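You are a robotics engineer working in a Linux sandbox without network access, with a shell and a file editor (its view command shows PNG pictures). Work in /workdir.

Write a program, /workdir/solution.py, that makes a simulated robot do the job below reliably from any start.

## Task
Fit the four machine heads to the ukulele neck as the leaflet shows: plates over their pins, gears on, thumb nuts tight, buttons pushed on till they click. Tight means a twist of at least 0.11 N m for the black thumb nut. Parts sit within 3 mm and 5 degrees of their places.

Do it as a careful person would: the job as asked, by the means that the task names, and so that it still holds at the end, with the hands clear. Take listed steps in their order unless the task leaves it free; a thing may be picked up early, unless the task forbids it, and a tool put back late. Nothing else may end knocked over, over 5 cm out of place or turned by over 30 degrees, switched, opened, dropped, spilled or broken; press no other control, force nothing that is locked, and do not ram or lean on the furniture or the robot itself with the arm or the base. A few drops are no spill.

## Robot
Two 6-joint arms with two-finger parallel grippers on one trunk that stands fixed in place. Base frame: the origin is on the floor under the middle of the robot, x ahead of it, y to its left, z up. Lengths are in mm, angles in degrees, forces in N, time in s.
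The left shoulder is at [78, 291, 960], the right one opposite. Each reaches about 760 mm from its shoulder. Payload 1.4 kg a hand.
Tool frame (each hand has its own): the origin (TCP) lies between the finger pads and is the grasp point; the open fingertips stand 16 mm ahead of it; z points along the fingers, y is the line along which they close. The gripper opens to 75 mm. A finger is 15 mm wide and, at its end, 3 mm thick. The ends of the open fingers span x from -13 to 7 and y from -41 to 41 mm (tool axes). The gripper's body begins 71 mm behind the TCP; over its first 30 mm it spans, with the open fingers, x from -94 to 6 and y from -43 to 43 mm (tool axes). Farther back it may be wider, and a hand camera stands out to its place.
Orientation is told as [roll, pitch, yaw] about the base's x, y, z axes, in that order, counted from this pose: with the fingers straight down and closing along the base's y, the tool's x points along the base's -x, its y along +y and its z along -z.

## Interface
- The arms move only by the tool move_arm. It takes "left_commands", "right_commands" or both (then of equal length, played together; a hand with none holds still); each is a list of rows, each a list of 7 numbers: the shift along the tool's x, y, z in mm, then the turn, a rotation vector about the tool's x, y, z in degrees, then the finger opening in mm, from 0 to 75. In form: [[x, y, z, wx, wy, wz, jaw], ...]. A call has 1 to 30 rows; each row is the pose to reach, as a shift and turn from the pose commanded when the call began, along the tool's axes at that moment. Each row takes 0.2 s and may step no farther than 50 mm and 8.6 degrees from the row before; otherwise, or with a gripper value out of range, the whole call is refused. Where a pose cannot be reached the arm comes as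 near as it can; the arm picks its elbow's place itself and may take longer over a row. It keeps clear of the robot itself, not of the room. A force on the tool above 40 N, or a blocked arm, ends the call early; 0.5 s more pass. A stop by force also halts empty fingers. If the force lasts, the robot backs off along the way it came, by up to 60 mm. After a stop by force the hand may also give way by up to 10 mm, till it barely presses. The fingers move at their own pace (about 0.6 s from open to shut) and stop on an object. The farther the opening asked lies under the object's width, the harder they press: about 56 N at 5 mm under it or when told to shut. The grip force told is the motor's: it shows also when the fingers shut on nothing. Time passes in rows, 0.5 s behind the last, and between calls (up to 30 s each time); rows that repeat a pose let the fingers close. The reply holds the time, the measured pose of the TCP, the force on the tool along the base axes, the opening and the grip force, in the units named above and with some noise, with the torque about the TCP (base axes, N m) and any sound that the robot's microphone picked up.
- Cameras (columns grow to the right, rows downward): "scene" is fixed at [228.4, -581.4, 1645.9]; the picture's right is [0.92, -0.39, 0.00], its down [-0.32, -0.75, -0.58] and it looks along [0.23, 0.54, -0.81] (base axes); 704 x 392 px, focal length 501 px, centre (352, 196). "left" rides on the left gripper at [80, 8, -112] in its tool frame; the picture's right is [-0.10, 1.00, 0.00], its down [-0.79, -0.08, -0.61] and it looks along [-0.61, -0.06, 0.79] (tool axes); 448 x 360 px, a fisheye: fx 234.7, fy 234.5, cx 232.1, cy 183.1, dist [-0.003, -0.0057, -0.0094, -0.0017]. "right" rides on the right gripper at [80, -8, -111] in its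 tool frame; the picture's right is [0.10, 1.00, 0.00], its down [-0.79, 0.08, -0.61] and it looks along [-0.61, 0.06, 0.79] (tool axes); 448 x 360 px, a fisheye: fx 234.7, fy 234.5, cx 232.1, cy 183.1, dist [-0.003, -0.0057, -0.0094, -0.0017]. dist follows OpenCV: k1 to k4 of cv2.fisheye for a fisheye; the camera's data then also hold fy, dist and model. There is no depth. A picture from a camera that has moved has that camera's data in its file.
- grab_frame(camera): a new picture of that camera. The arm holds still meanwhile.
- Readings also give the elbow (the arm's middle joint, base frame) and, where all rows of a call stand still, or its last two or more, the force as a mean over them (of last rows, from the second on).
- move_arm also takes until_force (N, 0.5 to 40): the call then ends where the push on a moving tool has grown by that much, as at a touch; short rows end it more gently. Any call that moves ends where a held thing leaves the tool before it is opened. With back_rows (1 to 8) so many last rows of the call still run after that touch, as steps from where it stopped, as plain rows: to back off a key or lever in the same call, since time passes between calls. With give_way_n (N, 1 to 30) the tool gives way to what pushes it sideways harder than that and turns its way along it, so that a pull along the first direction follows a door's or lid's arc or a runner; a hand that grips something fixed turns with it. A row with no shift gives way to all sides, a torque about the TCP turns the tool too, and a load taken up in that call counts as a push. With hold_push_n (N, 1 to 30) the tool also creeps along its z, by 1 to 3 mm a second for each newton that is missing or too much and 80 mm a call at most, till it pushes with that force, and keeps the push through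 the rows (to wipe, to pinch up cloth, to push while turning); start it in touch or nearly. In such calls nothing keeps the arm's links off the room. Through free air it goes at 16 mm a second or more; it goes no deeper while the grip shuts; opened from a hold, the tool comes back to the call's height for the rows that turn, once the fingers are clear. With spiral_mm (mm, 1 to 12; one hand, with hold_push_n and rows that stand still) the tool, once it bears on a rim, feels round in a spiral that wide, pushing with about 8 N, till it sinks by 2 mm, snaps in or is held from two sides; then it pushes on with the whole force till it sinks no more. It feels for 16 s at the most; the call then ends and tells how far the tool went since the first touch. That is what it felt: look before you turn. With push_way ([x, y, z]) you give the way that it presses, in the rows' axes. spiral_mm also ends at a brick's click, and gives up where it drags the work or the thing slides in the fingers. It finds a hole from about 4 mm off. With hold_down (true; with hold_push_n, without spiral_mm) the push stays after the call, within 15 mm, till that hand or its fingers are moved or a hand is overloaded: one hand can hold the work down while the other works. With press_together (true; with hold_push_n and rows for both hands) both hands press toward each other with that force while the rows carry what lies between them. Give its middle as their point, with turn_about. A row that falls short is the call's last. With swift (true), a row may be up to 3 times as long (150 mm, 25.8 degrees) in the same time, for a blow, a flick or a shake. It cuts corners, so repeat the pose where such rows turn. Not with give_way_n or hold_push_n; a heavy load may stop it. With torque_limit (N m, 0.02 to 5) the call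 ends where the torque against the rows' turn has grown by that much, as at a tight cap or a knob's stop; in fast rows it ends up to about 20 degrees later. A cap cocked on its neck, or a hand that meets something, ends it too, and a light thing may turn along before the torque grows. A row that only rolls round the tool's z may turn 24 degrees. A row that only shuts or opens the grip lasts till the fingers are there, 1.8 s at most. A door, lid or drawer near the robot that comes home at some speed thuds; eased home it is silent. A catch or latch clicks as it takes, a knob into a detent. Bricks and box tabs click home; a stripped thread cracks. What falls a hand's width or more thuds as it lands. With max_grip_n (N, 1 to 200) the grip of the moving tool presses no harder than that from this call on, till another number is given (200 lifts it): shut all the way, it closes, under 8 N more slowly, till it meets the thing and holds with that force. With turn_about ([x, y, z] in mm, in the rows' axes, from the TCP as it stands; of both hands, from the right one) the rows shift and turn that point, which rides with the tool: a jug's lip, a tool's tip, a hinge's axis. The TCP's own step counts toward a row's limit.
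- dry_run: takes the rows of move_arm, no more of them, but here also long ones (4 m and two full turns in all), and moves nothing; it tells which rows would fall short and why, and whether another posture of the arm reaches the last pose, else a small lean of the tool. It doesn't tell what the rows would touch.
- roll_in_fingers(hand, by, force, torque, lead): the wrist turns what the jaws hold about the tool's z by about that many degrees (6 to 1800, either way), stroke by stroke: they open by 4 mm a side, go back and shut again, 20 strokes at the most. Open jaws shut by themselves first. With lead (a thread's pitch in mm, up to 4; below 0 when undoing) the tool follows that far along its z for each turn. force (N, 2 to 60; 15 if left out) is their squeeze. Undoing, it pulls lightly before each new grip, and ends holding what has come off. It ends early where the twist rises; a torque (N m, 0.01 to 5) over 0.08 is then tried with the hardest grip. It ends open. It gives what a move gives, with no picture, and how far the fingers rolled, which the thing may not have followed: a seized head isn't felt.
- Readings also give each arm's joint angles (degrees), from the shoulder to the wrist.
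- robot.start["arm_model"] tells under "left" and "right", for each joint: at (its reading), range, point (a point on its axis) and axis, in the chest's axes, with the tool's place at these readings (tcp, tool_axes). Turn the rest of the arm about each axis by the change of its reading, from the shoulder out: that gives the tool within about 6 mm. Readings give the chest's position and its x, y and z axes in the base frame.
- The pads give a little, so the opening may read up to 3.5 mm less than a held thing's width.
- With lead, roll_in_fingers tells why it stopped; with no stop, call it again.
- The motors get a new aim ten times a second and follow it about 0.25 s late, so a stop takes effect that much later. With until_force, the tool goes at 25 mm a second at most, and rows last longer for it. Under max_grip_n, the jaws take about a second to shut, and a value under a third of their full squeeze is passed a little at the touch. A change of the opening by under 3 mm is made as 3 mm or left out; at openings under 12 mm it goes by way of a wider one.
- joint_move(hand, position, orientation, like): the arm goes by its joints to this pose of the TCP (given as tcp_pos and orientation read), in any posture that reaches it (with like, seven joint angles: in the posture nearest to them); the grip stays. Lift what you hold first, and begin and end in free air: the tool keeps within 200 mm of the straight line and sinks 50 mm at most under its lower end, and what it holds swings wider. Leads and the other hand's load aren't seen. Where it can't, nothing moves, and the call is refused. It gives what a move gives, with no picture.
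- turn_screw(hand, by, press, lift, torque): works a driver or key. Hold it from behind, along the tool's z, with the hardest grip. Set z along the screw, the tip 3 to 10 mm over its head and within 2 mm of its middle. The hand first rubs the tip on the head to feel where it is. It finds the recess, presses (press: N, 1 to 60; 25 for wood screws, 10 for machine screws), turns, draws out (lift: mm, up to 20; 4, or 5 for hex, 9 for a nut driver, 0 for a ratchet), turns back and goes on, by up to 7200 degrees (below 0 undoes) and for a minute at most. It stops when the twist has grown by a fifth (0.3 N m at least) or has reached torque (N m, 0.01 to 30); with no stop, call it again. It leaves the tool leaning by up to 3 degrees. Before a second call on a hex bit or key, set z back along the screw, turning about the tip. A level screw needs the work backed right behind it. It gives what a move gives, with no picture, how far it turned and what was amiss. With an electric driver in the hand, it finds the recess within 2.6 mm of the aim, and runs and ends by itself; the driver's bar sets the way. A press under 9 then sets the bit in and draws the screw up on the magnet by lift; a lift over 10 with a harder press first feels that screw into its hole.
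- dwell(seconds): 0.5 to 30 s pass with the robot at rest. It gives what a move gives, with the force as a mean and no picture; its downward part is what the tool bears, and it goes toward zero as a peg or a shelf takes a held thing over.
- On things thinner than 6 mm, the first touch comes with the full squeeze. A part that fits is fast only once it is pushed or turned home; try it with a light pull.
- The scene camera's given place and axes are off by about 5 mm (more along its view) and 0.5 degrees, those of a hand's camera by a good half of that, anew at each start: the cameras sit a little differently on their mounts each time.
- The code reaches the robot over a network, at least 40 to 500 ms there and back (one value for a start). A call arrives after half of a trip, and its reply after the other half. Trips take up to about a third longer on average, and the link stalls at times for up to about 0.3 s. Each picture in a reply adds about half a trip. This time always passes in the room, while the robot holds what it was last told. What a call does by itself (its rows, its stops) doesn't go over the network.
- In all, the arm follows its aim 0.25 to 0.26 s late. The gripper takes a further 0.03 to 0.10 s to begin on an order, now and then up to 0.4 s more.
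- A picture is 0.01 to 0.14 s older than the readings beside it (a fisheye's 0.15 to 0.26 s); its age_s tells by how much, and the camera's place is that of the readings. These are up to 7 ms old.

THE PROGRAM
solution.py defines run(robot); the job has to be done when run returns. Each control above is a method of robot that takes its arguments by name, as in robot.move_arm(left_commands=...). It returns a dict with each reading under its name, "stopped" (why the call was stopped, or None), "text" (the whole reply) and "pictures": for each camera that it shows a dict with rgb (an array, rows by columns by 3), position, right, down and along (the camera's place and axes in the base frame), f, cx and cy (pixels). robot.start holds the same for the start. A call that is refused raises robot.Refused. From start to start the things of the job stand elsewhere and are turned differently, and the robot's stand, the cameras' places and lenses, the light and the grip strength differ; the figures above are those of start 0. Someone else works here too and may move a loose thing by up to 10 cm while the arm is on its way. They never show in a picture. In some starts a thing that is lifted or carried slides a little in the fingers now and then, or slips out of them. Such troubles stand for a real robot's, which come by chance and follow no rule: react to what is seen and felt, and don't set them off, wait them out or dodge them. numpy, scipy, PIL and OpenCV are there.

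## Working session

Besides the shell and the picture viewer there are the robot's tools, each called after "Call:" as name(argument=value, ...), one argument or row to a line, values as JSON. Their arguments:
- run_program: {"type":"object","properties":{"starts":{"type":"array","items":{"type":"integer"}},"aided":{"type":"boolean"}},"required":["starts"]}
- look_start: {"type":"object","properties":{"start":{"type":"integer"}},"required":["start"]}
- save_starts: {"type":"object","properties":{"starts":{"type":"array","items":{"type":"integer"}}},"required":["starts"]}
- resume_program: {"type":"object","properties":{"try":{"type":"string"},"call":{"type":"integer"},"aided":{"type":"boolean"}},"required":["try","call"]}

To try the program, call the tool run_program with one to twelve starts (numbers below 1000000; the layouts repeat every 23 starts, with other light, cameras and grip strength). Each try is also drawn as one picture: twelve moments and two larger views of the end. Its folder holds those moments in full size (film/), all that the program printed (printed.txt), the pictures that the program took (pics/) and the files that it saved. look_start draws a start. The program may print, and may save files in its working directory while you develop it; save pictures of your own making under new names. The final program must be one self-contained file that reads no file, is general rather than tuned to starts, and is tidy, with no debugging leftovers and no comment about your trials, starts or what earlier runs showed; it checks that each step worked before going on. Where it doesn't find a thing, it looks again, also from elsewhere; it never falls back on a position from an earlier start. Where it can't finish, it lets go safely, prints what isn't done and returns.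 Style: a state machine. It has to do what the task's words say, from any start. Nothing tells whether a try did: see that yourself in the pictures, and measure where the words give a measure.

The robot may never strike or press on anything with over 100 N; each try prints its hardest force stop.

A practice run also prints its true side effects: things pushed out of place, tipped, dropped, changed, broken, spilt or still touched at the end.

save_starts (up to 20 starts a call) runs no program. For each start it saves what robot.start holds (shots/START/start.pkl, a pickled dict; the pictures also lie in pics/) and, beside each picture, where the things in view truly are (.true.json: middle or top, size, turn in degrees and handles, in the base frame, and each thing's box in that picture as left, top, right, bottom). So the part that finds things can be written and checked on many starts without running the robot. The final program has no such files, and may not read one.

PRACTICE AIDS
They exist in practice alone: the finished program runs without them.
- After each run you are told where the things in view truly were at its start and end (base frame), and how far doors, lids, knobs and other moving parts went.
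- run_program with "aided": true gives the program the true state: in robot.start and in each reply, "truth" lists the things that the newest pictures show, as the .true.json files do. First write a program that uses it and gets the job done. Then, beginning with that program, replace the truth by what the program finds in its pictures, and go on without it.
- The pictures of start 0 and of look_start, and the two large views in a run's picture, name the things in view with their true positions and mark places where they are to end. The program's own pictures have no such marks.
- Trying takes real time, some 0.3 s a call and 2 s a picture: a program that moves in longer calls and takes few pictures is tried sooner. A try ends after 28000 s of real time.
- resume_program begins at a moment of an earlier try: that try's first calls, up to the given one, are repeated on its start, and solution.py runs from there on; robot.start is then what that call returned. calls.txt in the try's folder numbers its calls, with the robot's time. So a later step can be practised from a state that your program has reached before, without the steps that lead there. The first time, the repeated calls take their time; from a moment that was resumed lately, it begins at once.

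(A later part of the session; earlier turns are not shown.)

```bash
cd /workdir && cat dev/t15.py && cat dev/src/90_machine.py
```

```text
"sweeping the hidden nut of layout 0"
import lib
from lib import *
shop=load_shop(0)
lib.note=lambda *a:print(*a)
for k,xy in (('gear',(53,-126)),('nut',(53,17))):
    p=Thing(shop.belief,k,SHAPES[k],shop.bench,shop.neck.seen_from(shop.bench)@flat(*xy,-NECK_HEIGHT),np.zeros(6));p.trust=.8;shop.parts.append(p)
shop.heights.leave_out(shop.loose(KINDS,.6))
s,o=ways_out(shop,p);print([(tuple(s[i,:2].round()),o[i].round()) for i in np.argsort(o)[:10]])
t=time.time();plate,g=choose_rake(shop,p);print(time.time()-t,plate and (plate.middle,g.arm.side,g.turn,g.tilt))


# --------------------------------------------------------------------------- the state machine

@dataclass
class Step:
    """One part to fit on one seat. Its part is the one that sits there so far."""
    kind: str
    seat: int
    part: Thing = None
    done: bool = False
    setbacks: float = 0


class Job:
    """Each state is a method that does one thing, checks it and returns the next state."""

    PATIENCE = 8

    def __init__(self, robot):
        self.shop = Shop(robot)
        self.steps = {(kind, seat): Step(kind, seat) for kind in KINDS for seat in range(len(SEATS))}
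        self.step, self.arm = self.steps["plate", 0], self.shop.arms[0]
        self.part = self.stray = self.plan = self.goal = self.turner = self.leaflet_place = None
        self.aside, self.mishaps, self.pushes_left = False, 0, 3

    def run(self):
        state = self.survey
        while state is not None:
            note("STATE", state.__name__)  # dev
            try:
                state = state()
            except Trouble as trouble:
                print(f"{state.__name__}: {trouble}")
                note("TROUBLE", trouble)  # dev
                state = self.after_trouble(state)

    def after_trouble(self, state):
        if state == self.finish:
            return self.report
        if state not in (self.survey, self.recover, self.put_back):
            self.setback(1)
            return self.recover
        self.mishaps += 1
        if self.mishaps >= 4:
            return self.finish
        return self.survey if state == self.survey else self.recover

    def setback(self, weight):
        if not self.aside:
            self.step.setbacks += weight
        if self.part is not None:
            self.part.balks += weight

    @property
    def home(self):
        """Where the present step's part belongs, in the neck's frame."""
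        plate = self.steps["plate", self.step.seat].part
        if self.step.kind == "button" and plate is not None:
            return button_home(self.shop, plate)
        return SEATS[self.step.seat] @ frame(KINDS[self.step.kind].home)

    def is_due(self, step):
        below = list(KINDS)[:list(KINDS).index(step.kind)]
        return not step.done and step.setbacks < self.PATIENCE and all(self.steps[kind, step.seat].done for kind in below)

    def lacking(self, kind):
        return sum(step.kind == kind and step.part is None for step in self.steps.values())

    def likeliest(self, kind, trust=LIKELY):
        """The loose parts of a kind that are still needed."""
        return sorted(self.shop.loose([kind], trust), key=lambda part: 0.05 * part.balks - part.trust)[:self.lacking(kind)]

    def is_in_the_way(self, part):
        """A part that has fallen on the headstock is, and one that the shafts will shut in."""
        shop = self.shop
        if not shop.on_bench(part):
            return part.balks < 6
        return not shop.fitted and part.balks < 3 and shop.beside_neck(part.middle) < 70 and taking_costs(shop, part, True).min() > 14

    # ---- getting ready

    def survey(self):
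        shop = self.shop

        def unsure():
            return [kind for kind in KINDS if len(shop.loose([kind], 0.7)) < self.lacking(kind)]

        survey(shop)
        take_stock(shop, shop.survey, KINDS, shop.neck.pose[:3, 3], 480)
        if unsure():
            look_all_over(shop, unsure(), lambda found: not unsure())
        note("SURVEYED", *[(part.kind, round(float(part.trust), 2), *part.middle[:2].round().tolist()) for part in shop.parts])  # dev
        shop.heights, self.leaflet_place = Heights(shop), shop.leaflet.middle
        return self.choose

    def make_room(self):
        """The leaflet may stand too close behind the neck for a hand to get at the far shafts. It may go back by 42 mm."""
        shop = self.shop
        homes = shop.neck.pose @ np.array(SEATS[2:]) @ frame(KINDS["button"].home)
        most = 42 - np.linalg.norm(shop.leaflet.middle - self.leaflet_place)
        distance = sum(wanted_room(shop, button, homes, most) for button in self.likeliest("button")[:1])
        self.pushes_left = self.pushes_left - 1 if distance else 0
        if distance:
            self.arm, hand = plan_push(shop, distance)
            push_leaflet(shop, self.arm, hand, distance)
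        return self.choose

    def choose(self):
        """Take up the next step, once what is in the way has been moved aside."""
        shop, self.mishaps = self.shop, 0
        if self.pushes_left:
            return self.make_room
        step = self.step = next((step for step in self.steps.values() if self.is_due(step)), None)
        if step is None:
            return self.finish
        cramped = [part for kind in KINDS for part in self.likeliest(kind) if self.is_in_the_way(part)]
        self.aside = len(cramped) > 1 or any(part.kind != step.kind or not shop.on_bench(part) for part in cramped)
        if self.aside:
            self.part = min(cramped, key=lambda part: min(taking_costs(shop, part).min(), 50) + 20 * (part.kind == step.kind))
            self.step = self.steps[self.part.kind, np.argmin([np.linalg.norm(offset(shop, self.part, seat)[:2]) for seat in SEATS])]
            return self.approach
        self.part = step.part
        if step.part is not None:
            return self.check

        def bother(part):
            direct = plan_move(shop, part, shop.neck.pose @ self.home, stops=False).cost
            return min(direct, 40) + min(taking_costs(shop, part).min(), 30) + 10 * (part.balks - part.trust)

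        self.part = min(cramped or self.likeliest(step.kind, LIKELY if step.setbacks < 3 else 0.45), key=bother, default=None)
        return self.search if self.part is None else self.approach

    # ---- finding

    def search(self):
        """No part of the kind is known any more: look over the whole bench again."""
        self.setback(1)
        if not look_all_over(self.shop, [self.step.kind], bool):
            self.setback(2)
            print(f"search: no {KINDS[self.step.kind].name} is to be seen")
        return self.choose

    def approach(self):
        """Hover over the part and make sure of its kind and its pose."""
        shop, part = self.shop, self.part
        if self.step.setbacks >= self.PATIENCE and not self.aside:
            return self.choose
        shop.heights.leave_out([part] if part.trust > LIKELY else [])
        plan = self.plan = plan_move(shop, part, shop.neck.pose @ self.home, int(part.balks), aside=self.aside or part.is_tipped)
        if plan.taking > 18 and shop.on_bench(part) and traits(part).is_round:
            plan = self.plan = min(plan, plan_nip(shop, part, int(part.balks)), key=lambda plan: plan.taking)
        note("PLAN", part.kind, "aside" if self.aside else self.step.seat, part.middle, plan.grasp.arm.side, plan.grasp.turn, plan.grasp.tilt, plan.direct, plan.cost, plan.taking, "nip" if plan.goal is None else plan.goal[:3, 3], plan.grasp.cant, plan.grasp.beyond)  # dev
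        if plan.taking > 25 and shop.on_bench(part):
            way_out = plan_slide(shop, part)
            note("SLIDE", way_out.cost, way_out.shift, way_out.aside)  # dev
            if way_out.cost < plan.taking + 5:
                self.plan = way_out
                return self.slide_out
        if not np.isfinite(plan.taking):
            return self.fetch_rake
        return self.hover(plan.grasp.arm, raised(plan.grasp.pose(part), HOVER), plan.grasp.opening) or self.pick

    def hover(self, arm, pose, opening):
        """Go over the part and look. Returns the state to go on with if it doesn't lie as planned."""
        shop, part, before, shape = self.shop, self.part, self.part.pose, self.part.shape
        self.arm = arm
        shop.park(shop.other(arm))
        shop.travel(arm, pose, opening)
        if not confirm(shop, shop.look(arm), part):
            return self.find_again
        change = twist_of(inverse(before) @ part.pose)
        if np.linalg.norm(change[:3]) > 15 or abs(change[5]) > 12 or part.shape is not shape:
            self.setback(0.25)
            return self.choose if self.aside else self.approach
        return None

    def find_again(self):
        """The part does not show where it was: look round that place. If it is there after all, it is shy."""
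        shop, part, place = self.shop, self.part, self.part.middle
        self.setback(0.5)
        shop.parts.remove(part)
        self.part = None
        for other in newly_found(shop, part.kind, place):
            other.balks = part.balks
            other.is_shy = np.linalg.norm(other.middle - place) < 8 and other.trust > 0.6
        return self.choose

    # ---- moving parts

    def slide_out(self):
        """No hand gets round the part where it lies: slide it out with a fingertip."""
        self.setback(0.5)
        instead = self.hover(self.plan.arm, raised(self.plan.hand, 22), 0)
        if instead is None:
            slide(self.shop, self.part, self.plan)
        return instead or self.choose

    def fetch_rake(self):
        """Not even a fingertip gets at the part: take a loose plate, whose shaft reaches farther."""
        shop = self.shop
        plate, grasp = choose_rake(shop, self.part) if shop.on_bench(self.part) and self.part.kind != "plate" else (None, None)
        if plate is None:
            raise Trouble(f"no hand can take the {KINDS[self.part.kind].name}")
        self.setback(0.5)
        self.stray, self.part, self.aside = self.part, plate, True
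        instead = self.hover(grasp.arm, raised(grasp.pose(plate), HOVER), grasp.opening)
        if instead is None:
            pick(shop, plate, grasp)
            lift_off(shop, self.arm)
            check_hold(shop, self.arm)
        return instead or self.sweep_out

    def sweep_out(self):
        sweep(self.shop, self.arm, self.stray)
        set_down(self.shop, self.arm, resting_place(self.shop, self.arm))
        self.part = self.stray
        return self.find_again

    def pick(self):
        shop, part, plan, is_round = self.shop, self.part, self.plan, traits(self.part).is_round
        self.goal = None if plan.goal is None or part.is_tipped else plan.goal @ spin(2, plan.grasp.turn * is_round)
        if plan.direct:
            self.goal = self.home @ spin(2, yaw_of(inverse(shop.neck.pose @ self.home) @ self.goal) * is_round)
        pick(shop, part, plan.grasp)
        if self.is_fast(6):
            return self.release
        lift_off(shop, self.arm)
        check_hold(shop, self.arm)
        return self.bring if plan.direct else self.restage

    def is_fast(self, within):
        """Draw the held part off its post or shaft, if it is that near to it. True if it doesn't come."""
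        off = offset(self.shop, self.part, self.home)
        return np.linalg.norm(off[:2]) < within and abs(off[2]) < 25 and not draw_off(self.shop, self.arm, self.home)

    def restage(self):
        """Lay the part down where it can be taken in a better way."""
        set_down(self.shop, self.arm, resting_place(self.shop, self.arm) if self.goal is None else self.goal)
        self.setback(0.4)
        return self.choose if self.aside else self.approach

    def bring(self):
        shop, arm = self.shop, self.arm
        entry = self.goal @ frame(KINDS[self.part.kind].entry)
        shop.travel(arm, hand_for(arm, shop.neck.pose @ raised(entry, 12)))
        line_up(shop, arm, entry)
        return self.push_on if self.part.kind == "button" else self.put_on

    # ---- fitting

    def put_on(self):
        thread(self.shop, self.arm, self.goal)
        if self.part.kind != "nut":
            sink(self.shop, self.arm, self.goal)
        return self.release

    def push_on(self):
        pusher = ButtonPusher(self.shop, self.arm, self.steps["plate", self.step.seat].part)
        pusher.enter()
        pusher.push()
        return self.release

    def release(self):
        self.step.part = self.part
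        self.shop.fitted.add((self.step.kind, self.step.seat))
        let_go(self.shop, self.arm, self.shop.neck, KINDS[self.part.kind].opening - 3)
        return self.check

    def check(self):
        """See whether the part sits in its place. A button has told so by its click."""
        return self.accept if self.part.kind == "button" or inspect(self.shop, self.arm, self.part, self.home) else self.look_closer

    def look_closer(self):
        """The part does not show in its place: find it anew from all round. It may sit well after all."""
        shop, lost = self.shop, self.part
        self.setback(1)
        shop.parts.remove(lost)
        self.part = self.step.part = None
        for part in newly_found(shop, lost.kind, carry(shop.neck.pose @ self.home, (0, 0, 0))):
            part.balks = lost.balks
            if sits_well(shop, part, self.home):
                self.part = self.step.part = part
                return self.accept
        print(f"check: the {KINDS[lost.kind].name} is not in its place")
        return self.choose

    def accept(self):
        shop, part = self.shop, self.part
        height = np.clip(offset(shop, part, self.home)[2], 0, KINDS[part.kind].rest)
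        part.put(shop.neck, raised(self.home, height), slack_of(part, ON_SEAT))
        if part.kind == "nut":
            self.turner = NutTurner(shop, part, self.steps["plate", self.step.seat].part, SEATS[self.step.seat])
            return self.run_down
        if part.kind == "gear":
            shop.landmarks.append(part)
        self.step.done = True
        return self.choose

    def run_down(self):
        self.arm = self.turner.arm
        self.turner.arrive()
        return self.tighten if self.turner.run_down() else self.straighten

    def straighten(self):
        """The plate has turned on its pin: set it square while the nut is still loose."""
        arm, hand = plan_straightening(self.shop, SEATS[self.step.seat])
        if arm is not None:
            self.arm = arm
            straighten(self.shop, arm, hand)
        return self.run_down

    def tighten(self):
        if not any(self.turner.tighten() for _ in range(3)):
            raise Trouble("the thumb nut does not get tight")
        self.turner.sight()
        self.step.done = True
        return self.choose

    # ---- troubles and the end

    def recover(self):
        """Free the hand, and lay down or find again what it held."""
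        shop, arm = self.shop, self.arm
        if holds(arm):
            return self.put_back
        lost = arm.held is not None
        if lost or shop.clearance(arm, arm.model.q, arm.gap) < 8:
            let_go(shop, arm, shop.bench, max(arm.gap, KINDS[self.step.kind].opening) if arm.gap > 1.5 else 6)
        if lost:
            lay(shop, self.part, self.part.pose, 1)
        return self.find_again if self.part is not None and self.part.parent is shop.bench and (lost or self.part.balks > 1) else self.choose

    def put_back(self):
        """Take the held part off the neck, if it comes off, and lay it on the bench."""
        shop, arm = self.shop, self.arm
        if self.is_fast(25):
            return self.release
        arm.lift(15)
        set_down(shop, arm, resting_place(shop, arm))
        return self.choose

    def finish(self):
        for arm in self.shop.arms:
            if holds(arm):
                set_down(self.shop, arm, resting_place(self.shop, arm))
            self.shop.park(arm)
        return self.report

    def report(self):
        undone = [f"{KINDS[step.kind].name} {step.seat + 1}" for step in self.steps.values() if not step.done]
        print("Not done: " + ", ".join(undone) if undone else "All four machine heads are fitted.")


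def run(robot):
    Job(robot).run()
```

```bash
cd /workdir && cat dev/src/00_head.py dev/src/10_geometry.py dev/src/20_shapes.py dev/src/30_kinematics.py
```

```text
"""Fit four machine heads to a ukulele neck: plates, gears, thumb nuts, buttons.

The hand cameras measure the outlines of the neck and the parts. One Kalman filter turns these
measurements into the places of the things and the errors of both arms. A state machine then takes
one part after the other through finding, picking, bringing, fitting and checking.

Lengths are in mm, angles in degrees, forces in N. Poses are 4 x 4 matrices.
"""
import functools
import itertools
from dataclasses import dataclass, replace

import cv2
import numpy as np
from scipy.spatial import ConvexHull
from scipy.spatial.transform import Rotation

SIDES = ("left", "right")


# ------------------------------------------------------------------------------------ geometry

def frame(shift=(0, 0, 0), turn=(0, 0, 0)):
    """Poses from shifts and rotation vectors."""
    shift, turn = np.broadcast_arrays(np.asarray(shift, float), np.asarray(turn, float))
    pose = np.zeros(shift.shape[:-1] + (4, 4))
    matrices = Rotation.from_rotvec(np.radians(turn).reshape(-1, 3)).as_matrix()
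    pose[..., :3, :3] = matrices.reshape(shift.shape + (3,))
    pose[..., :3, 3] = shift
    pose[..., 3, 3] = 1
    return pose


def spin(axis, angle):
    """Turns about the x, y or z axis (0, 1, 2)."""
    angle = np.radians(angle)
    pose = np.zeros(np.shape(angle) + (4, 4)) + np.eye(4)
    i, j = (axis + 1) % 3, (axis + 2) % 3
    pose[..., i, i] = pose[..., j, j] = np.cos(angle)
    pose[..., j, i], pose[..., i, j] = np.sin(angle), -np.sin(angle)
    return pose


def twisted(twist):
    return frame(twist[..., :3], twist[..., 3:])


def twist_of(pose):
    turn = Rotation.from_matrix(pose[..., :3, :3].reshape(-1, 3, 3)).as_rotvec(degrees=True)
    return np.concatenate([pose[..., :3, 3], turn.reshape(pose.shape[:-2] + (3,))], -1)


def inverse(pose):
    return np.linalg.inv(pose)


def carry(pose, points):
    """Points of a frame, told in the frame around it."""
    points = np.asarray(points, float)
    if points.ndim == 1:
        return pose[..., :3, :3] @ points + pose[..., :3, 3]
    return points @ np.swapaxes(pose[..., :3, :3], -1, -2) + pose[..., None, :3, 3]


def flat(x, y, z=0.0, yaw=0.0):
    return frame((x, y, z), (0, 0, yaw))


def yaw_of(pose):
    return np.degrees(np.arctan2(pose[..., 1, 0] - pose[..., 0, 1], pose[..., 0, 0] + pose[..., 1, 1]))


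def lean_of(pose):
    return np.degrees(np.arccos(np.clip(pose[..., 2, 2], -1, 1)))


def bearing(way):
    return np.degrees(np.arctan2(way[..., 1], way[..., 0]))


def raised(pose, height):
    return frame((0, 0, height)) @ pose


def leaned(pose, point, ahead, behind, angle):
    """The pose turned about a point of it, so that what lies one way from there lags in going ahead."""
    pivot = frame(carry(pose, point))
    return pivot @ frame(turn=np.multiply.outer(angle, unit(np.cross(ahead, behind)))) @ inverse(pivot) @ pose


def wrap(angle):
    return (angle + 180) % 360 - 180


def unit(vectors):
    return vectors / (np.linalg.norm(vectors, axis=-1, keepdims=True) + 1e-12)


def ramp(value, low, high):
    return np.clip((value - low) / (high - low), 0, 1)


def grid(*axes):
    return np.stack(np.meshgrid(*axes, indexing="ij"), -1).reshape(-1, len(axes)).astype(float)


def span(reach, step):
    count = int(np.ceil(reach / step))
    return np.arange(-count, count + 1) * step


# -------------------------------------------------------------------------------------- shapes

class Solid:
    """A convex lump. Its material says what its outline looks like; None only hides things."""

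    def __init__(self, corners, material):
        hull = ConvexHull(corners)
        self.corners, self.material, self.planes = corners, material, hull.equations
        self.middle = corners.mean(0)
        face, k = np.nonzero(hull.neighbors > np.arange(len(hull.simplices))[:, None])
        self.faces = face, hull.neighbors[face, k]
        self.starts = corners[hull.simplices[face, (k + 1) % 3]]
        self.runs = corners[hull.simplices[face, (k + 2) % 3]] - self.starts

    def outline(self, eye, step):
        """Points on the outline as the eye sees it, and their outward normals."""
        facing = self.planes @ np.append(eye, 1) > 0
        rim = facing[self.faces[0]] != facing[self.faces[1]]
        starts, runs = self.starts[rim], self.runs[rim]
        lengths = np.linalg.norm(runs, axis=1)
        ends = np.cumsum(lengths)
        along = np.arange(step / 2, lengths.sum(), step)
        edge = np.searchsorted(ends, along)
        points = starts[edge] + runs[edge] * (1 - (ends[edge] - along) / lengths[edge])[:, None]
        normals = unit(np.cross(runs[edge], points - eye))
        return points, normals * np.sign(((points - self.middle) * normals).sum(1))[:, None]

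    def depth(self, points):
        """How deep points lie inside; below zero outside."""
        return -(points @ self.planes[:, :3].T + self.planes[:, 3]).max(-1)

    def entry(self, eye, points, margin=0.0):
        """Where the rays to the points enter, as a share of the way; infinite if they miss."""
        rates = (points - eye) @ self.planes[:, :3].T
        shares = (margin - self.planes @ np.append(eye, 1)) / np.where(rates == 0, 1e-9, rates)
        first = np.where(rates < 0, shares, -9).max(1)
        last = np.where(rates >= 0, shares, 9).min(1)
        return np.where((first < last) & (last > 0), first, np.inf)


class Shape:
    """Solids, with round holes (x, y, radius) through the first, and bulk that has no clear edges."""

    def __init__(self, solids, holes=(), bulk=()):
        self.solids, self.holes, self.body = solids, holes, [*solids, *bulk]
        self.corners = np.vstack([solid.corners for solid in self.body])
        self.middle = (self.corners.min(0) + self.corners.max(0)) / 2
        self.radius = np.linalg.norm(self.corners - self.middle, axis=1).max()

    def dots(self):
        """Points all over the shape, a few millimetres apart."""
        points = np.vstack([solid.starts + share * solid.runs for solid in self.body for share in np.linspace(0, 1, 7)])
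        points = points[np.argsort(-np.linalg.norm(points - self.middle, axis=1))]
        return points[np.unique(np.round(points / 8), axis=0, return_index=True)[1]]

    def outline(self, eye, step):
        pieces = [(solid, *solid.outline(eye, step)) for solid in self.solids if solid.material]
        for x, y, radius in self.holes:
            ring, levels = circle(1, int(7 * radius / step) + 4), self.solids[0].corners[:, 2]
            rim = np.where(ring @ (eye[:2] - (x, y)) < 0, levels.min(), levels.max())
            pieces.append((self.solids[0], np.c_[(x, y) + radius * ring, rim], np.c_[-ring, np.zeros(len(ring))]))
        kept = []
        for solid, points, normals in pieces:
            clear = np.ones(len(points), bool)
            for other in self.solids:
                if other is not solid:
                    limit = np.inf if other.material in (solid.material, None) else 1
                    clear &= other.entry(eye, points + 0.6 * normals, 0.45) >= limit
            kept.append((points[clear], normals[clear], np.full(clear.sum(), solid.material, "U8")))
        return [np.concatenate(column) for column in zip(*kept)]

    def hides(self, eye, points, margin):
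        rays = unit(points - eye)
        near = np.linalg.norm(np.cross(rays, self.middle - eye), axis=1) < self.radius + margin
        hidden = np.zeros(len(points), bool)
        if near.any():
            for solid in self.body:
                hidden[near] |= solid.entry(eye, points[near], margin) < 1
        return hidden


def circle(radius, count=24):
    angles = np.arange(count) * 2 * np.pi / count
    return radius * np.c_[np.cos(angles), np.sin(angles)]


def prism(outline, low, high):
    return np.vstack([np.c_[outline, np.full(len(outline), z)] for z in (low, high)])


def box(xs, ys, zs):
    return grid(xs, ys, zs)


def lathe(profile, x=0.0, y=0.0):
    return np.vstack([np.c_[circle(radius) + (x, y), np.full(24, z)] for radius, z in profile])


def rod(radius, x0, x1, y, z):
    return lathe([(radius, x0), (radius, x1)], y, z)[:, [2, 0, 1]]


def mirrored(half):
    return np.array(half + [(x, -y) for x, y in half], float)


# The neck's frame lies on the headstock between the posts, with y toward the head's end. A part's
# frame lies on its underside. The seats are the plates' frames on the neck, in the leaflet's order.
NECK_HEIGHT = 49.8
SEATS = [flat(-23, 34), flat(-23, -34), flat(23, 34, 0, 180), flat(23, -34, 0, 180)]
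DOWN = np.array([0.0, 0.0, -1.0])
TIP = np.array([1.2, 0, 16.3])
TOES = np.array([[6.7, 0, 17.6], [-4, 0, 17.6]])
SHUT_TOES = np.array([(x, y, 17.6) for x in (6.7, -4) for y in (-2.5, 2.5)])
POST_HEIGHT = 17.8
SHOULDER = 10.1
PIN_Y = 15.7
PLATE_THICKNESS = 2.0
SHAFT_Y, SHAFT_Z, SHAFT_END = -16.8, 6.4, -39.5
HEADSTOCK = mirrored([(90, 0), (80.5, 42.5), (76, 46.5), (-61.5, 43.6), (-93.5, 22.6), (-110, 21)])[:, ::-1]
HEADSTOCK_SIDES = ConvexHull(HEADSTOCK[HEADSTOCK[:, 1] > -100]).equations
BUTTON = mirrored([(13.5, 6.1), (1.8, 13.4), (-1, 13.5), (-8, 12.4), (-11.2, 10.3), (-13, 7), (-13.5, 3)])

NECK = Shape(
    [Solid(prism(HEADSTOCK[HEADSTOCK[:, 1] > -100], -15.7, -1.2), "wood"),
     Solid(box((-23, 23), (-380, -92), (-23, 1)), None)]
    + [Solid(lathe([(3, 10.1), (3, 16.3), (2.2, POST_HEIGHT)], *seat[:2, 3]), "post") for seat in SEATS])
SHEET = carry(spin(1, 30), box((0, 3), (-210, 210), (0, 297)))
LEAFLET = Shape([Solid(SHEET, "paper")], bulk=[Solid(np.vstack([SHEET, box([190], (-210, 210), (0, 3))]), None)])
PLATFORM = Shape([Solid(box((-65, 165), (-412, 412), (850, 897)), None)])
SHAPES = {
    "plate": Shape(
        [Solid(box((-15.7, 15.7), (-22.7, 20.8), (0, PLATE_THICKNESS)), "steel"),
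         Solid(box((-15.7, -12.7), (-21.6, -12), (0, 12.3)), "steel"),
         Solid(box((12.7, 15.7), (-21.6, -12), (0, 12.3)), "steel"),
         Solid(rod(4, -12.7, 12.7, SHAFT_Y, SHAFT_Z), "steel"),
         Solid(rod(2.3, SHAFT_END, -15.7, SHAFT_Y, SHAFT_Z), "steel")],
        [(0, 0, 4.8), (0, PIN_Y, 2)]),
    "gear": Shape([Solid(lathe([(12.2, 0), (12.2, 8)]), "brass")]),
    "nut": Shape([Solid(lathe([(9.1, 0), (9.1, 10)]), "black")]),
    "button": Shape([Solid(prism(BUTTON, 8.7, 8.9), "ivory")], bulk=[Solid(prism(BUTTON, 0, 8.9), None)]),
}
# Flanks mirror what is round them. Close up, a gear is told by its top, a lifted button by its
# silhouette, and a nut on its post by its upper half.
LYING_SHAPES = {"gear": Shape([Solid(lathe([(12, 7.9), (12, 8)]), "face")], [(0, 0, 4.2)])}
LIFTED_SHAPES = {**LYING_SHAPES, "button": Shape([Solid(prism(BUTTON, 0, 8.9), "gloss")])}
SEATED_SHAPES = {**LIFTED_SHAPES, "nut": Shape([Solid(lathe([(9.1, 4), (9.1, 10)]), "black"), Solid(lathe([(9, 0), (9, 4)]), None)])}
TIPPED_SHAPES = {"gear": Shape([Solid(rod(12.2, -4, 4, 0, 12.2), "brass")]), "nut": Shape([Solid(rod(9.1, -5, 5, 0, 9.1), "black")])}
TALL_CAP = Shape([Solid(lathe([(9.1, 0), (9.1, 17)]), "black")])


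@functools.cache
def finger_shape(gap):
    """Both fingers in the tool's frame, from sections of (z, back x, thickness)."""
    pieces = [([(16.3, -4, 3), (7, -13.5, 4.5), (-10, -25.4, 7.35)], "finger"),
              ([(-10, -25.4, 7.35), (-35, -62, 17)], None), ([(-35, -62, 17), (-55, -94, 24), (-75, -94, 30)], None)]
    solids = []
    for way, (sections, material) in itertools.product((-1, 1), pieces):
        corners = [(x, way * (gap / 2 + y), z) for z, back, thickness in sections
                   for x, y in ((6.7, 0), (6.7, thickness), (back, 0), (back, thickness / 2))]
        solids.append(Solid(np.array(corners), material))
    return Shape(solids)


# ---------------------------------------------------------------------------------- kinematics

JOINTS = [0, 1, 3, 4, 5, 6]


class Linkage:
    """One arm's kinematics as its motors see it, for any number of postures at once."""

    def __init__(self, start, side):
        model = start["arm_model"][side]
        at, axes = np.array(model["at"])[JOINTS], np.array(model["axis"])[JOINTS]
        base, shoulder, elbow, wrist, bend, _ = np.array(model["point"])[JOINTS]
        centre = bend + axes[4] * ((wrist - bend) @ axes[4])
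        self.limits = np.array(model["range"], float)[JOINTS]
        self.limits[0] = np.sort(self.limits[0] * np.sign(axes[0, 2]))
        self.foot = np.array([*base[:2], shoulder[2] + start["chest position"][2]])
        self.offset = np.linalg.norm((shoulder - base)[:2])
        self.upper, self.fore = np.linalg.norm(elbow - shoulder), np.linalg.norm(wrist - elbow)
        self.crook = np.degrees(np.arccos((wrist - elbow)[2] / self.fore)) - at[1] - at[2]
        self.limits[2, 0] = 8 - self.crook
        self.drop = np.linalg.norm(centre - wrist)
        self.tool = np.array(model["tool_axes"]) @ (model["tcp"] - centre)

    def links(self, q):
        """The frames at the elbow, the wrist and the TCP."""
        q = np.moveaxis(np.asarray(q, float), -1, 0)
        elbow = frame(self.foot) @ spin(2, q[0]) @ flat(self.offset, 0) @ spin(1, q[1]) @ flat(0, 0, self.upper)
        wrist = elbow @ spin(1, q[2] + self.crook) @ flat(0, 0, self.fore) @ spin(1, q[3] - self.crook)
        return elbow, wrist, wrist @ flat(0, 0, self.drop) @ spin(0, q[4] - 90) @ spin(2, q[5]) @ frame(self.tool)

    def pose(self, q):
        return self.links(q)[-1]

    def joints(self, pose):
        """The posture for a pose; out of reach, the elbow's angle falls below its straight value."""
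        centre = carry(pose, -self.tool) - self.foot
        swing = bearing(centre)
        local = spin(2, -swing) @ pose
        pitch = np.arctan2(local[..., 0, 2], local[..., 2, 2]) % (2 * np.pi)
        bend = -np.degrees(np.arcsin(np.clip(local[..., 1, 2], -1, 1)))
        roll = np.degrees(np.arctan2(local[..., 1, 0], local[..., 1, 1]))
        out = np.hypot(centre[..., 0], centre[..., 1]) - self.offset - self.drop * np.sin(pitch)
        up = centre[..., 2] - self.drop * np.cos(pitch)
        cosine = (out ** 2 + up ** 2 - self.upper ** 2 - self.fore ** 2) / (2 * self.upper * self.fore)
        knee = np.arccos(np.clip(cosine, -1, 1))
        lift = np.arctan2(out, up) - np.arctan2(self.fore * np.sin(knee), self.upper + self.fore * np.cos(knee))
        lift, knee = np.degrees(lift), np.degrees(knee) - self.crook - 100 * np.maximum(cosine - 1, 0)
        return np.stack([swing, lift, knee, np.degrees(pitch) - lift - knee, bend + 90, roll], -1)

    def spare(self, q):
        """How many degrees lie between a posture and the nearest end of a joint's use."""
        return np.minimum(q - self.limits[:, 0], self.limits[:, 1] - q).min(-1)

    def jacobian(self, q, point=(0, 0, 0)):
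        """Motion of a point of the tool (mm) and turn (degrees) in base axes, per degree of each joint."""
        poses = self.pose(q + np.vstack([np.zeros(6), 0.01 * np.eye(6)])) @ frame(point)
        moves = twist_of(inverse(poses[0]) @ poses[1:]) / 0.01
        return np.vstack([poses[0, :3, :3] @ moves[:, :3].T, poses[0, :3, :3] @ moves[:, 3:].T])

    def leverage(self, q):
        """How far the hand's weight hangs out from each joint, in units of 300 mm."""
        elbow, wrist, tool = self.links(q)
        weight = carry(tool, (-self.tool[0], 0, -110))
        out = np.stack([np.cos(np.radians(q[..., 0])), np.sin(np.radians(q[..., 0])), 0 * q[..., 0]], -1)
        levers = [((weight - origin) * out).sum(-1) for origin in (self.foot, elbow[..., :3, 3], wrist[..., :3, 3])]
        sideways = -100 * np.sin(np.radians(q[..., 4] - 90))
        return np.stack([0 * sideways, *levers, sideways, 0 * sideways], -1) / 300
```

```bash
cd /workdir && cat dev/src/65_room.py dev/src/70_shop.py
```

```text
# ----------------------------------------------------------------------------------- the room

def box_distance(points, low, high):
    over = np.maximum(np.subtract(low, points), points - high)
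    return np.linalg.norm(np.maximum(over, 0), axis=-1) + np.minimum(over.max(-1), 0)


def hand_balls(gap):
    """Balls (x, y, z, radius) that cover the hand; the first eight are the fingers' ends."""
    ends = [(5.5, 1.5, 15, 1.5), (-3, 1.5, 15, 1.5), (4, 3, 0, 3), (-16, 2.5, 0, 3)]
    roots = [(1, 6, -20, 6), (-35, 5, -20, 6), (-3, 10, -42, 10), (-32, 9, -42, 10), (-62, 8, -42, 10),
             (-5, 12, -62, 12), (-45, 12, -62, 12), (-83, 12, -62, 12)]
    ridges = [(4.5, 5.5, -10, 2), (4.5, 9.5, -21, 2), (4.5, 13.5, -31, 2), (4.5, 17, -41, 2), (-47, 5, -28, 3), (-72, 7, -44, 4)]
    fingers = [(x, way * (gap / 2 + y), z, r) for x, y, z, r in ends + roots + ridges for way in (-1, 1)]
    body = [(x, y, -86, 17) for x in (-10, -44, -78) for y in (-30, 30)]
    return np.array(fingers + body + [(-44, 0, -125, 34), (-44, 0, -170, 40), (30, 0, -140, 12), (86, 0, -119, 24)], float)


class Heights:
    """How high things stand on the bench, carved out of the views that show it bare.

    Shiny things mirror the bench in their flanks, so up to some height a top alone counts too."""

    CELL, CORNER, CELLS = 3.0, np.array([0.0, -750.0]), (310, 500)
    LEVELS = np.array([4, 12, 22, 33, 44, 54, 64, 74, 95, 130, 180, 240.0])
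    SHINY = 75

    def __init__(self, shop):
        self.floor = shop.bench.pose[2, 3]
        self.cells = self.CORNER + self.CELL * grid(*map(np.arange, self.CELLS))
        standing = np.ones(len(self.cells), bool)
        beyond_platform = box_distance(self.cells, PLATFORM.corners.min(0)[:2], PLATFORM.corners.max(0)[:2]) > 45
        self.layers, self.known = [], self.under(shop.loose(KINDS, 0.6))
        for level in self.LEVELS:
            points = np.c_[self.cells, np.full(len(self.cells), self.floor + level)]
            seen, clear, bare = sum(self.votes(view, points[standing], shop) for view in shop.survey)
            if not self.layers:
                self.bare = ((bare >= 1) & (bare >= 0.7 * seen)).reshape(self.CELLS)
                _, patches, sizes, _ = cv2.connectedComponentsWithStats(
                    cv2.morphologyEx(self.bare.astype(np.uint8), cv2.MORPH_CLOSE, np.ones((15, 15), np.uint8)))
                self.top = (patches > 0) & (sizes[patches, cv2.CC_STAT_AREA] > 2000)
            standing[standing] = (seen > 0) & (clear < 0.25 * seen)
            layer = standing & beyond_platform
            if 20 < level < self.SHINY:
                over = self.top.ravel() & beyond_platform
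                layer[over] |= self.floating(shop, points[over])
            self.layers.append(cv2.morphologyEx(layer.reshape(self.CELLS).astype(np.uint8), cv2.MORPH_OPEN, np.ones((3, 3), np.uint8)))
        self.leave_out([])

    def under(self, parts):
        near = [np.linalg.norm(self.cells - part.middle[:2], axis=1) < part.shape.radius + 7 for part in parts]
        return np.any(near + [np.zeros(len(self.cells), bool)], axis=0).reshape(self.CELLS)

    def behind(self, view, points):
        """Where the rays through the points meet the bench."""
        eye = view.camera[:3, 3]
        return eye + (points - eye) * (eye[2] - self.floor) / np.maximum(eye[2] - points[:, 2:], 1)

    def votes(self, view, points, shop):
        """A view's votes, with the known parts counted as bare bench."""
        votes = view.votes(points, shop)
        return np.maximum(votes, votes[0] * self.at(self.known, self.behind(view, points)))

    def floating(self, shop, points):
        """Which points hide the bench from several views and lie in front of it in hardly any."""
        seen = clear = hiding = 0
        for view in shop.survey:
            votes = self.votes(view, points, shop)
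            seen, clear = seen + votes[0], clear + votes[1]
            hiding = hiding + (votes[0] > votes[1]) * self.at(self.top, self.behind(view, points))
        return (hiding >= 2) & (seen >= 3) & (clear < 0.2 * seen)

    def leave_out(self, parts):
        """Parts are kept track of one by one, so their places count as bare here."""
        near = self.under(parts)
        self.bare |= near
        for layer in self.layers[:4]:
            layer[near] = 0
        self.distances = np.dstack([self.spread(1 - layer) for layer in self.layers])

    def spread(self, free):
        return np.minimum(cv2.distanceTransform(free.astype(np.uint8), cv2.DIST_L2, 5) * self.CELL, 300)

    def at(self, table, points):
        index = np.clip(np.round((points[..., :2] - self.CORNER) / self.CELL), 0, np.subtract(self.CELLS, 1)).astype(int)
        return table[index[..., 0], index[..., 1]]

    def distance(self, points):
        tops = self.floor + np.append(self.LEVELS[1:], 300)
        return np.hypot(self.at(self.distances, points), np.maximum(points[..., 2:] - tops, 0)).min(-1)


def unscreened(shop, eye, points, beyond=1.0, margin=2):
    """Which rays from the eye to the points, drawn out that many times, miss the platform, the neck and the leaflet."""
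    free = np.ones(len(points), bool)
    for shape, pose, doubt in ((PLATFORM, np.eye(4), 12), (NECK, shop.neck.pose, 0), (LEAFLET, shop.leaflet.pose, 4)):
        into = inverse(pose)
        for solid in shape.body[:2]:
            free[free] = solid.entry(carry(into, eye), carry(into, points[free]), margin + doubt) > beyond
    return free


class View:
    """A picture with the readings that belong to it."""

    def __init__(self, picture, arm):
        self.picture, self.model, self.q = picture, arm.model, arm.model.q
        self.fingers = finger_shape(round(arm.gap, 1))

    def cameras(self, x):
        return self.model.camera_poses(x, self.q)

    @property
    def camera(self):
        return self.cameras(self.model.belief.mean)

    def open_pixels(self):
        """Where the picture shows the room and not the hand."""
        pixels = grid(*map(np.arange, self.picture.size // 4)) * 4 + 1.5
        into = inverse(self.model.pose_at(self.q)) @ self.camera
        hidden = self.fingers.hides(into[:3, 3], carry(into, 400 * self.picture.rays(pixels)), 2.5)
        mask = (self.picture.shows(pixels) & ~hidden).reshape(self.picture.size // 4).T
        return cv2.resize(mask.astype(np.float32), self.picture.size.tolist(), interpolation=cv2.INTER_NEAREST)

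    def colours(self, points):
        """The colours that the picture has at points of the room, and which of them it shows."""
        pixels = self.picture.project(carry(inverse(self.camera), points))
        return sample(self.picture.colour, pixels), sample(self.open_pixels, pixels) > 0.5

    def detail(self):
        """The picture's small dark and light marks."""
        bright = self.picture.colour[..., 2]
        marks = np.clip(cv2.GaussianBlur(bright, (0, 0), 1.2) - cv2.GaussianBlur(bright, (0, 0), 6), -0.2, 0.2)
        return marks * cv2.erode(self.open_pixels, np.ones((13, 13), np.uint8))

    def votes(self, points, shop):
        """For each point: seen; seen in front of the bench or the floor; seen in front of the bench."""
        colour, shown = self.colours(points)
        shown &= np.linalg.norm(points - self.camera[:3, 3], axis=1) < 650
        shown[shown] = unscreened(shop, self.camera[:3, 3], points[shown], 3)
        bare = likeness("bench", colour) > 0.5
        floor = (colour[:, 0] > 0.1) & (colour[:, 1] > 0.15)
        return np.array([shown, shown & (bare | floor), shown & bare], int)


class Shop:
    """What is known about the bench and both arms, with the means to look and to move safely."""

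    def __init__(self, robot):
        self.robot, self.belief = robot, Filter()
        self.arms = [Arm(robot, self.belief, side) for side in SIDES]
        self.bench_colours = {side: [np.array([0.2, 0.44, 4.8])] for side in SIDES}
        self.bench = self.neck = self.leaflet = self.heights = None
        self.parts, self.landmarks, self.survey, self.fitted = [], [], [], set()
        self.random = np.random.default_rng(0)

    def other(self, arm):
        return self.arms[1 - self.arms.index(arm)]

    def nearest_first(self, place):
        return sorted(self.arms, key=lambda arm: np.linalg.norm(arm.linkage.foot - place))

    def loose(self, kinds, trust=0.4):
        return [part for part in self.parts if part.kind in kinds and part.parent is self.bench and part.trust > trust]

    def part_at(self, place, kind):
        near = [part for part in self.parts if np.linalg.norm(part.middle - place) < 20]
        return next((part for part in near if part.parent is self.bench or part.kind == kind), None)

    def on_headstock(self, points):
        local = carry(inverse(self.neck.pose), points)
        return (self.beside_neck(points) < 0) & (local[..., 1] > -100) & (local[..., 2] > -15)

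    def on_bench(self, part):
        return part.parent is self.bench and not self.on_headstock(part.middle)

    # ---- looking

    def look(self, arm):
        """Take a picture and set the hand's pose right by the neck and the gears on it, if they show."""
        data = self.robot.grab_frame(camera=arm.side)["pictures"][arm.side]
        colours = self.bench_colours[arm.side]
        leeway = np.array([0.025, 0.045, 0.35]) if len(colours) > 6 else np.inf
        picture = Picture(data, np.median(colours[-1:] if len(colours) < 3 else colours[1:16], axis=0), leeway)
        colours.append(picture.bench_colour)
        view = View(picture, arm)
        view.anchored = self.neck is not None and self.measure(view, self.neck, 0.45, 40)
        near = [part for part in self.landmarks if np.linalg.norm(part.middle - view.camera[:3, 3]) < 220]
        view.anchored |= sum(self.measure(view, part, 0.65, 25) for part in near) > 1
        return view

    def tracker(self, view, shape, thing=None):
        into = inverse(view.camera)
        screens = [(view.fingers, into @ view.model.pose_at(view.q)), (PLATFORM, into)]
        screens += [(other.shape, into @ other.pose) for other in [self.neck, self.leaflet] + self.parts
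                    if other is not None and other is not thing]
        return Tracker(view.picture, shape, screens)

    def measure(self, view, thing, support=0.5, count=12, slack=None):
        """Correct the estimates by a thing's outline. False if the picture doesn't bear it out.

        The slack tells how far the thing may have shifted since it was last seen."""
        shapes = {self.bench: LYING_SHAPES, self.neck: SEATED_SHAPES}.get(thing.parent, LIFTED_SHAPES)
        shape = thing.shape if thing.is_tipped else shapes.get(thing.kind, thing.shape)
        return self.take_in(self.tracker(view, shape, thing), thing, support, count, slack,
                            lambda x: inverse(view.cameras(x)) @ thing.poses(x))

    def shows(self, view, thing):
        """Whether enough of a thing's outline should be in a view."""
        return len(self.tracker(view, thing.shape, thing).outline(inverse(view.camera) @ thing.pose)[0]) >= 25

    def measure_fingers(self, view):
        return self.take_in(Tracker(view.picture, view.fingers, []), None, 0.6, 40, None,
                            lambda x: inverse(view.cameras(x)) @ view.model.true_poses(x, view.q))

    def take_in(self, tracker, thing, support, count, slack, function):
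        expected, slope = self.belief.linearise(function)
        cov = slope @ self.belief.cov @ slope.T
        sighting, shifted = tracker.find(expected, cov), False
        if slack is not None:
            wide = cov + np.diag(np.square(slack))
            other = tracker.find(expected, wide)
            shifted = (other.support > sighting.support + np.interp(other.support, (0.5, 0.7), (0.4, 0.15))
                       or other.support > 0.8 and other.snugness > sighting.snugness + 0.12)
            if shifted:
                sighting, cov = other, wide
        off = twist_of(inverse(expected) @ sighting.pose)
        surprise = np.sqrt(off @ np.linalg.solve(cov + 1e-3 * np.eye(6), off))
        good = sighting.support >= support and sighting.count >= count and surprise < 7
        trace("sight", (thing.kind if thing else "fingers") + "*" * bool(shifted), tracker, sighting, off, cov, surprise, good)  # dev
        if good:
            if shifted:
                self.belief.loosen(thing, slack)
            self.belief.update(function, sighting.pose, sighting.information, sighting.pull)
        return good

    def note_touch(self, thing, point, base, level):
        """A point of a hand or of what it holds rests at a level of the bench's or the neck's frame."""
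        def place(x):
            return frame(carry(inverse(base.poses(x)) @ thing.poses(x), point))

        seen = place(self.belief.mean)
        trace("touch", seen[2, 3] - level)  # dev
        seen[2, 3] = level
        self.belief.update(place, seen, np.diag([0, 0, 1 / 0.4 ** 2, 0, 0, 0]), np.zeros(6))

    # ---- keeping clear

    def distances(self, points):
        """From points to the nearest obstacle but the arms, the bench's top, the neck and the loose parts."""
        found = [box_distance(points, PLATFORM.corners.min(0), PLATFORM.corners.max(0)) - 8]
        if self.leaflet is not None:
            local = carry(inverse(self.leaflet.pose @ spin(1, 30)), points)
            found.append(box_distance(local, (0, -210, -100), (150, 210, 297)))
        if self.heights is not None:
            found.append(self.heights.distance(points))
        return np.min(found, axis=0)

    def beside_neck(self, points):
        """How far points lie beside the neck and its cradle, seen from above."""
        local = carry(inverse(self.neck.pose), points)[..., :2]
        head = (local @ HEADSTOCK_SIDES[:, :2].T + HEADSTOCK_SIDES[:, 2]).max(-1)
        return np.minimum(head, box_distance(local, (-30, -400), (30, 90)))

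    def from_neck(self, points, coming=()):
        """From points to the bench, the neck and its posts, and to the shafts and buttons that it has or that are coming."""
        local, beside = carry(inverse(self.neck.pose), points), self.beside_neck(points)
        over = local[..., 2] - 4 * (local[..., 1] < -100)
        found = [np.hypot(np.maximum(beside, 0), np.maximum(over, 0)) + np.minimum(np.maximum(beside, over), 0),
                 box_distance(local, (-36, -45, 0), (36, 45, 21)), local[..., 2] + NECK_HEIGHT]
        for seat in range(len(SEATS)):
            on_shaft = carry(inverse(SEATS[seat]), local) - (0, SHAFT_Y, SHAFT_Z)
            for kind, corners in (("plate", [(SHAFT_END, -6, -6), (0, 6, 6)]), ("button", [(-57, -14, -5), (-30, 14, 5)])):
                if kind in coming or (kind, seat) in self.fitted:
                    found.append(box_distance(on_shaft, *corners))
        return np.min(found, axis=0)

    def from_parts(self, points, skipped):
        """From points to the loose parts."""
        room = np.inf
        for part in self.parts:
            if part not in skipped and part.parent is self.bench:
                local = carry(inverse(part.pose), points)
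                room = np.minimum(room, box_distance(local, part.shape.corners.min(0), part.shape.corners.max(0)))
        return room

    def is_roofed(self, part, poses, coming):
        """For each pose of a part on the bench, whether the headstock, a shaft or a button is over it."""
        points = carry(poses, part.shape.dots)
        points[..., 2] = self.neck.pose[2, 3] + SHAFT_Z
        return (self.beside_neck(points).min(-1) < -4) | (self.from_neck(points, coming).min(-1) < 2)

    def overlap(self, shape, pose):
        """How deep a shape at a pose would reach into the headstock or into what is fitted to it."""
        points = carry(pose, shape.dots)
        depths = [NECK.solids[0].depth(carry(inverse(raised(self.neck.pose, 1)), points))]
        for part in self.parts:
            if part.parent is self.neck:
                depths += [solid.depth(carry(inverse(part.pose), points)) for solid in part.shape.body]
                depths += [solid.depth(carry(inverse(pose) @ part.pose, part.shape.dots)) for solid in shape.body]
        return np.concatenate(depths).max()

    def crowding(self, hands, gap, skip):
        """For each pose of a hand, whether the ends of its fingers meet something that stands on the headstock."""
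        ends, met = carry(hands, grid((6.7, 1, -4), (-gap / 2 - 2, gap / 2 + 2), [15])), False
        for thing in [self.neck] + [part for part in self.parts if part.parent is self.neck and part is not skip]:
            local = carry(inverse(thing.pose), ends)
            for solid in thing.shape.solids:
                if solid.corners[:, 2].max() > 5:
                    met = met | (solid.depth(local) > -0.5).any(-1)
        return met

    def clearance(self, arm, q, gap, skip=None, working=False, coming=()):
        """The least room round the hand in each posture. At work, the fingers' ends may touch down."""
        balls = hand_balls(gap)
        if arm.held is not None and not working:
            load = carry(arm.held.seen_from(arm.model), arm.held.shape.dots)
            balls = np.vstack([balls, np.pad(load, ((0, 0), (0, 1)))])
        points = carry(arm.model.pose_at(q), balls[:, :3])
        room = self.distances(points)
        if not working:
            other = self.other(arm)
            elbow, wrist, tool = other.linkage.links(other.model.q)
            for ball in (*np.linspace(elbow[:3, 3], wrist[:3, 3], 4), *carry(tool, [(-44, 0, -150), (-44, 0, -50), (60, 0, -115)])):
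                room = np.minimum(room, np.linalg.norm(points - ball, axis=-1) - 85)
        shoulder = carry(frame(arm.linkage.foot) @ spin(2, q[..., 0]), (arm.linkage.offset, 0, 0))
        elbow, wrist = (link[..., :3, 3] for link in arm.linkage.links(q)[:2])
        for share, radius in ((-0.1, 75), (0.25, 55), (0.5, 50)):
            room = np.minimum(room, np.linalg.norm(points - (shoulder + share * (elbow - shoulder))[..., None, :], axis=-1) - radius)
        if self.neck is not None:
            below = self.from_neck(points, coming)
            if working:
                ends = points[..., :8, :]
                below[..., :8] = np.where(ends[..., 2] > self.neck.pose[2, 3] - 5, 99, self.beside_neck(ends))
            room = np.minimum(room, below)
        room = np.minimum(room, self.from_parts(points, [skip]))
        forearm = self.distances(np.stack([wrist, (3 * wrist + elbow) / 4], -2)) - 42
        return np.minimum((room - balls[:, 3]).min(-1), forearm.min(-1))

    def travel(self, arm, goal, jaw=None, settle=True):
        """Go to a true pose of the hand, rising and drawing in as far as the way needs."""
        if self.clearance(arm, arm.model.q, arm.gap) < 2:
            arm.lift(25)
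        start, end = arm.aimed_joints, arm.model.joints_for(arm.within_reach(goal))
        gap = max(arm.gap, jaw or 0)
        need = min(22.0, self.clearance(arm, np.array([start, end]), gap).min() - 1.5)
        routes = []
        for rise, draw in itertools.product((0, 30, 60, 100, 150, 220), (0, 40, 100)):
            top = min(arm.pose[2, 3], goal[2, 3]) + rise
            vias = [self.drawn_in(arm, q, top, draw) for q in (start, end)]
            stops = [start, *vias, end]
            route = np.concatenate([np.linspace(a, b, count) for a, b, count in zip(stops, stops[1:], (9, 24, 9))])
            if arm.linkage.spare(route).min() > min(3, arm.linkage.spare(np.array([start, end])).min() - 0.1):
                room = self.clearance(arm, route, gap)
                short = max(need - room.min(), 0) + max(22 - room[13:-13].min(), 0) * ramp(np.abs(end - start).max(), 5, 12)
                routes.append((30 * short + rise + draw, stops[1:]))
                if short == 0 and draw == 0:
                    break
        if not routes:
            raise Trouble("no way leads there")
        arm.move(min(routes, key=lambda route: route[0])[1], jaw, settle)

    @staticmethod
    def drawn_in(arm, q, top, draw):
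        pose = arm.linkage.pose(q)
        pose[:2, 3] -= draw * unit(pose[:2, 3] - arm.linkage.foot[:2])
        pose[2, 3] += max(top - arm.model.pose_at(q)[2, 3], 0)
        return arm.linkage.joints(pose)

    def park(self, arm):
        swing = 12 * np.sign(arm.linkage.foot[1])
        goal = lookout(arm, swing, 240, 50, 0)
        if np.linalg.norm(arm.pose[:3, 3] - goal[:3, 3]) > 30:
            self.travel(arm, goal, settle=False)


def hand_pose(place, heading, tilt, point=TIP):
    """The hand with a point of it at a place, the fingers leaning toward a heading and closing level."""
    return frame(place) @ spin(2, heading) @ spin(1, 180 - np.asarray(tilt, float)) @ frame(-np.asarray(point))


def lookout(arm, swing, out, up, tilt, turn=0):
    """A pose told from the arm's own shoulder."""
    place = carry(frame(arm.linkage.foot) @ spin(2, swing) @ frame(np.stack(np.broadcast_arrays(out, 0, up), -1)), (0, 0, 0))
    return hand_pose(place, np.add(swing, turn), tilt, (0, 0, 0))
```

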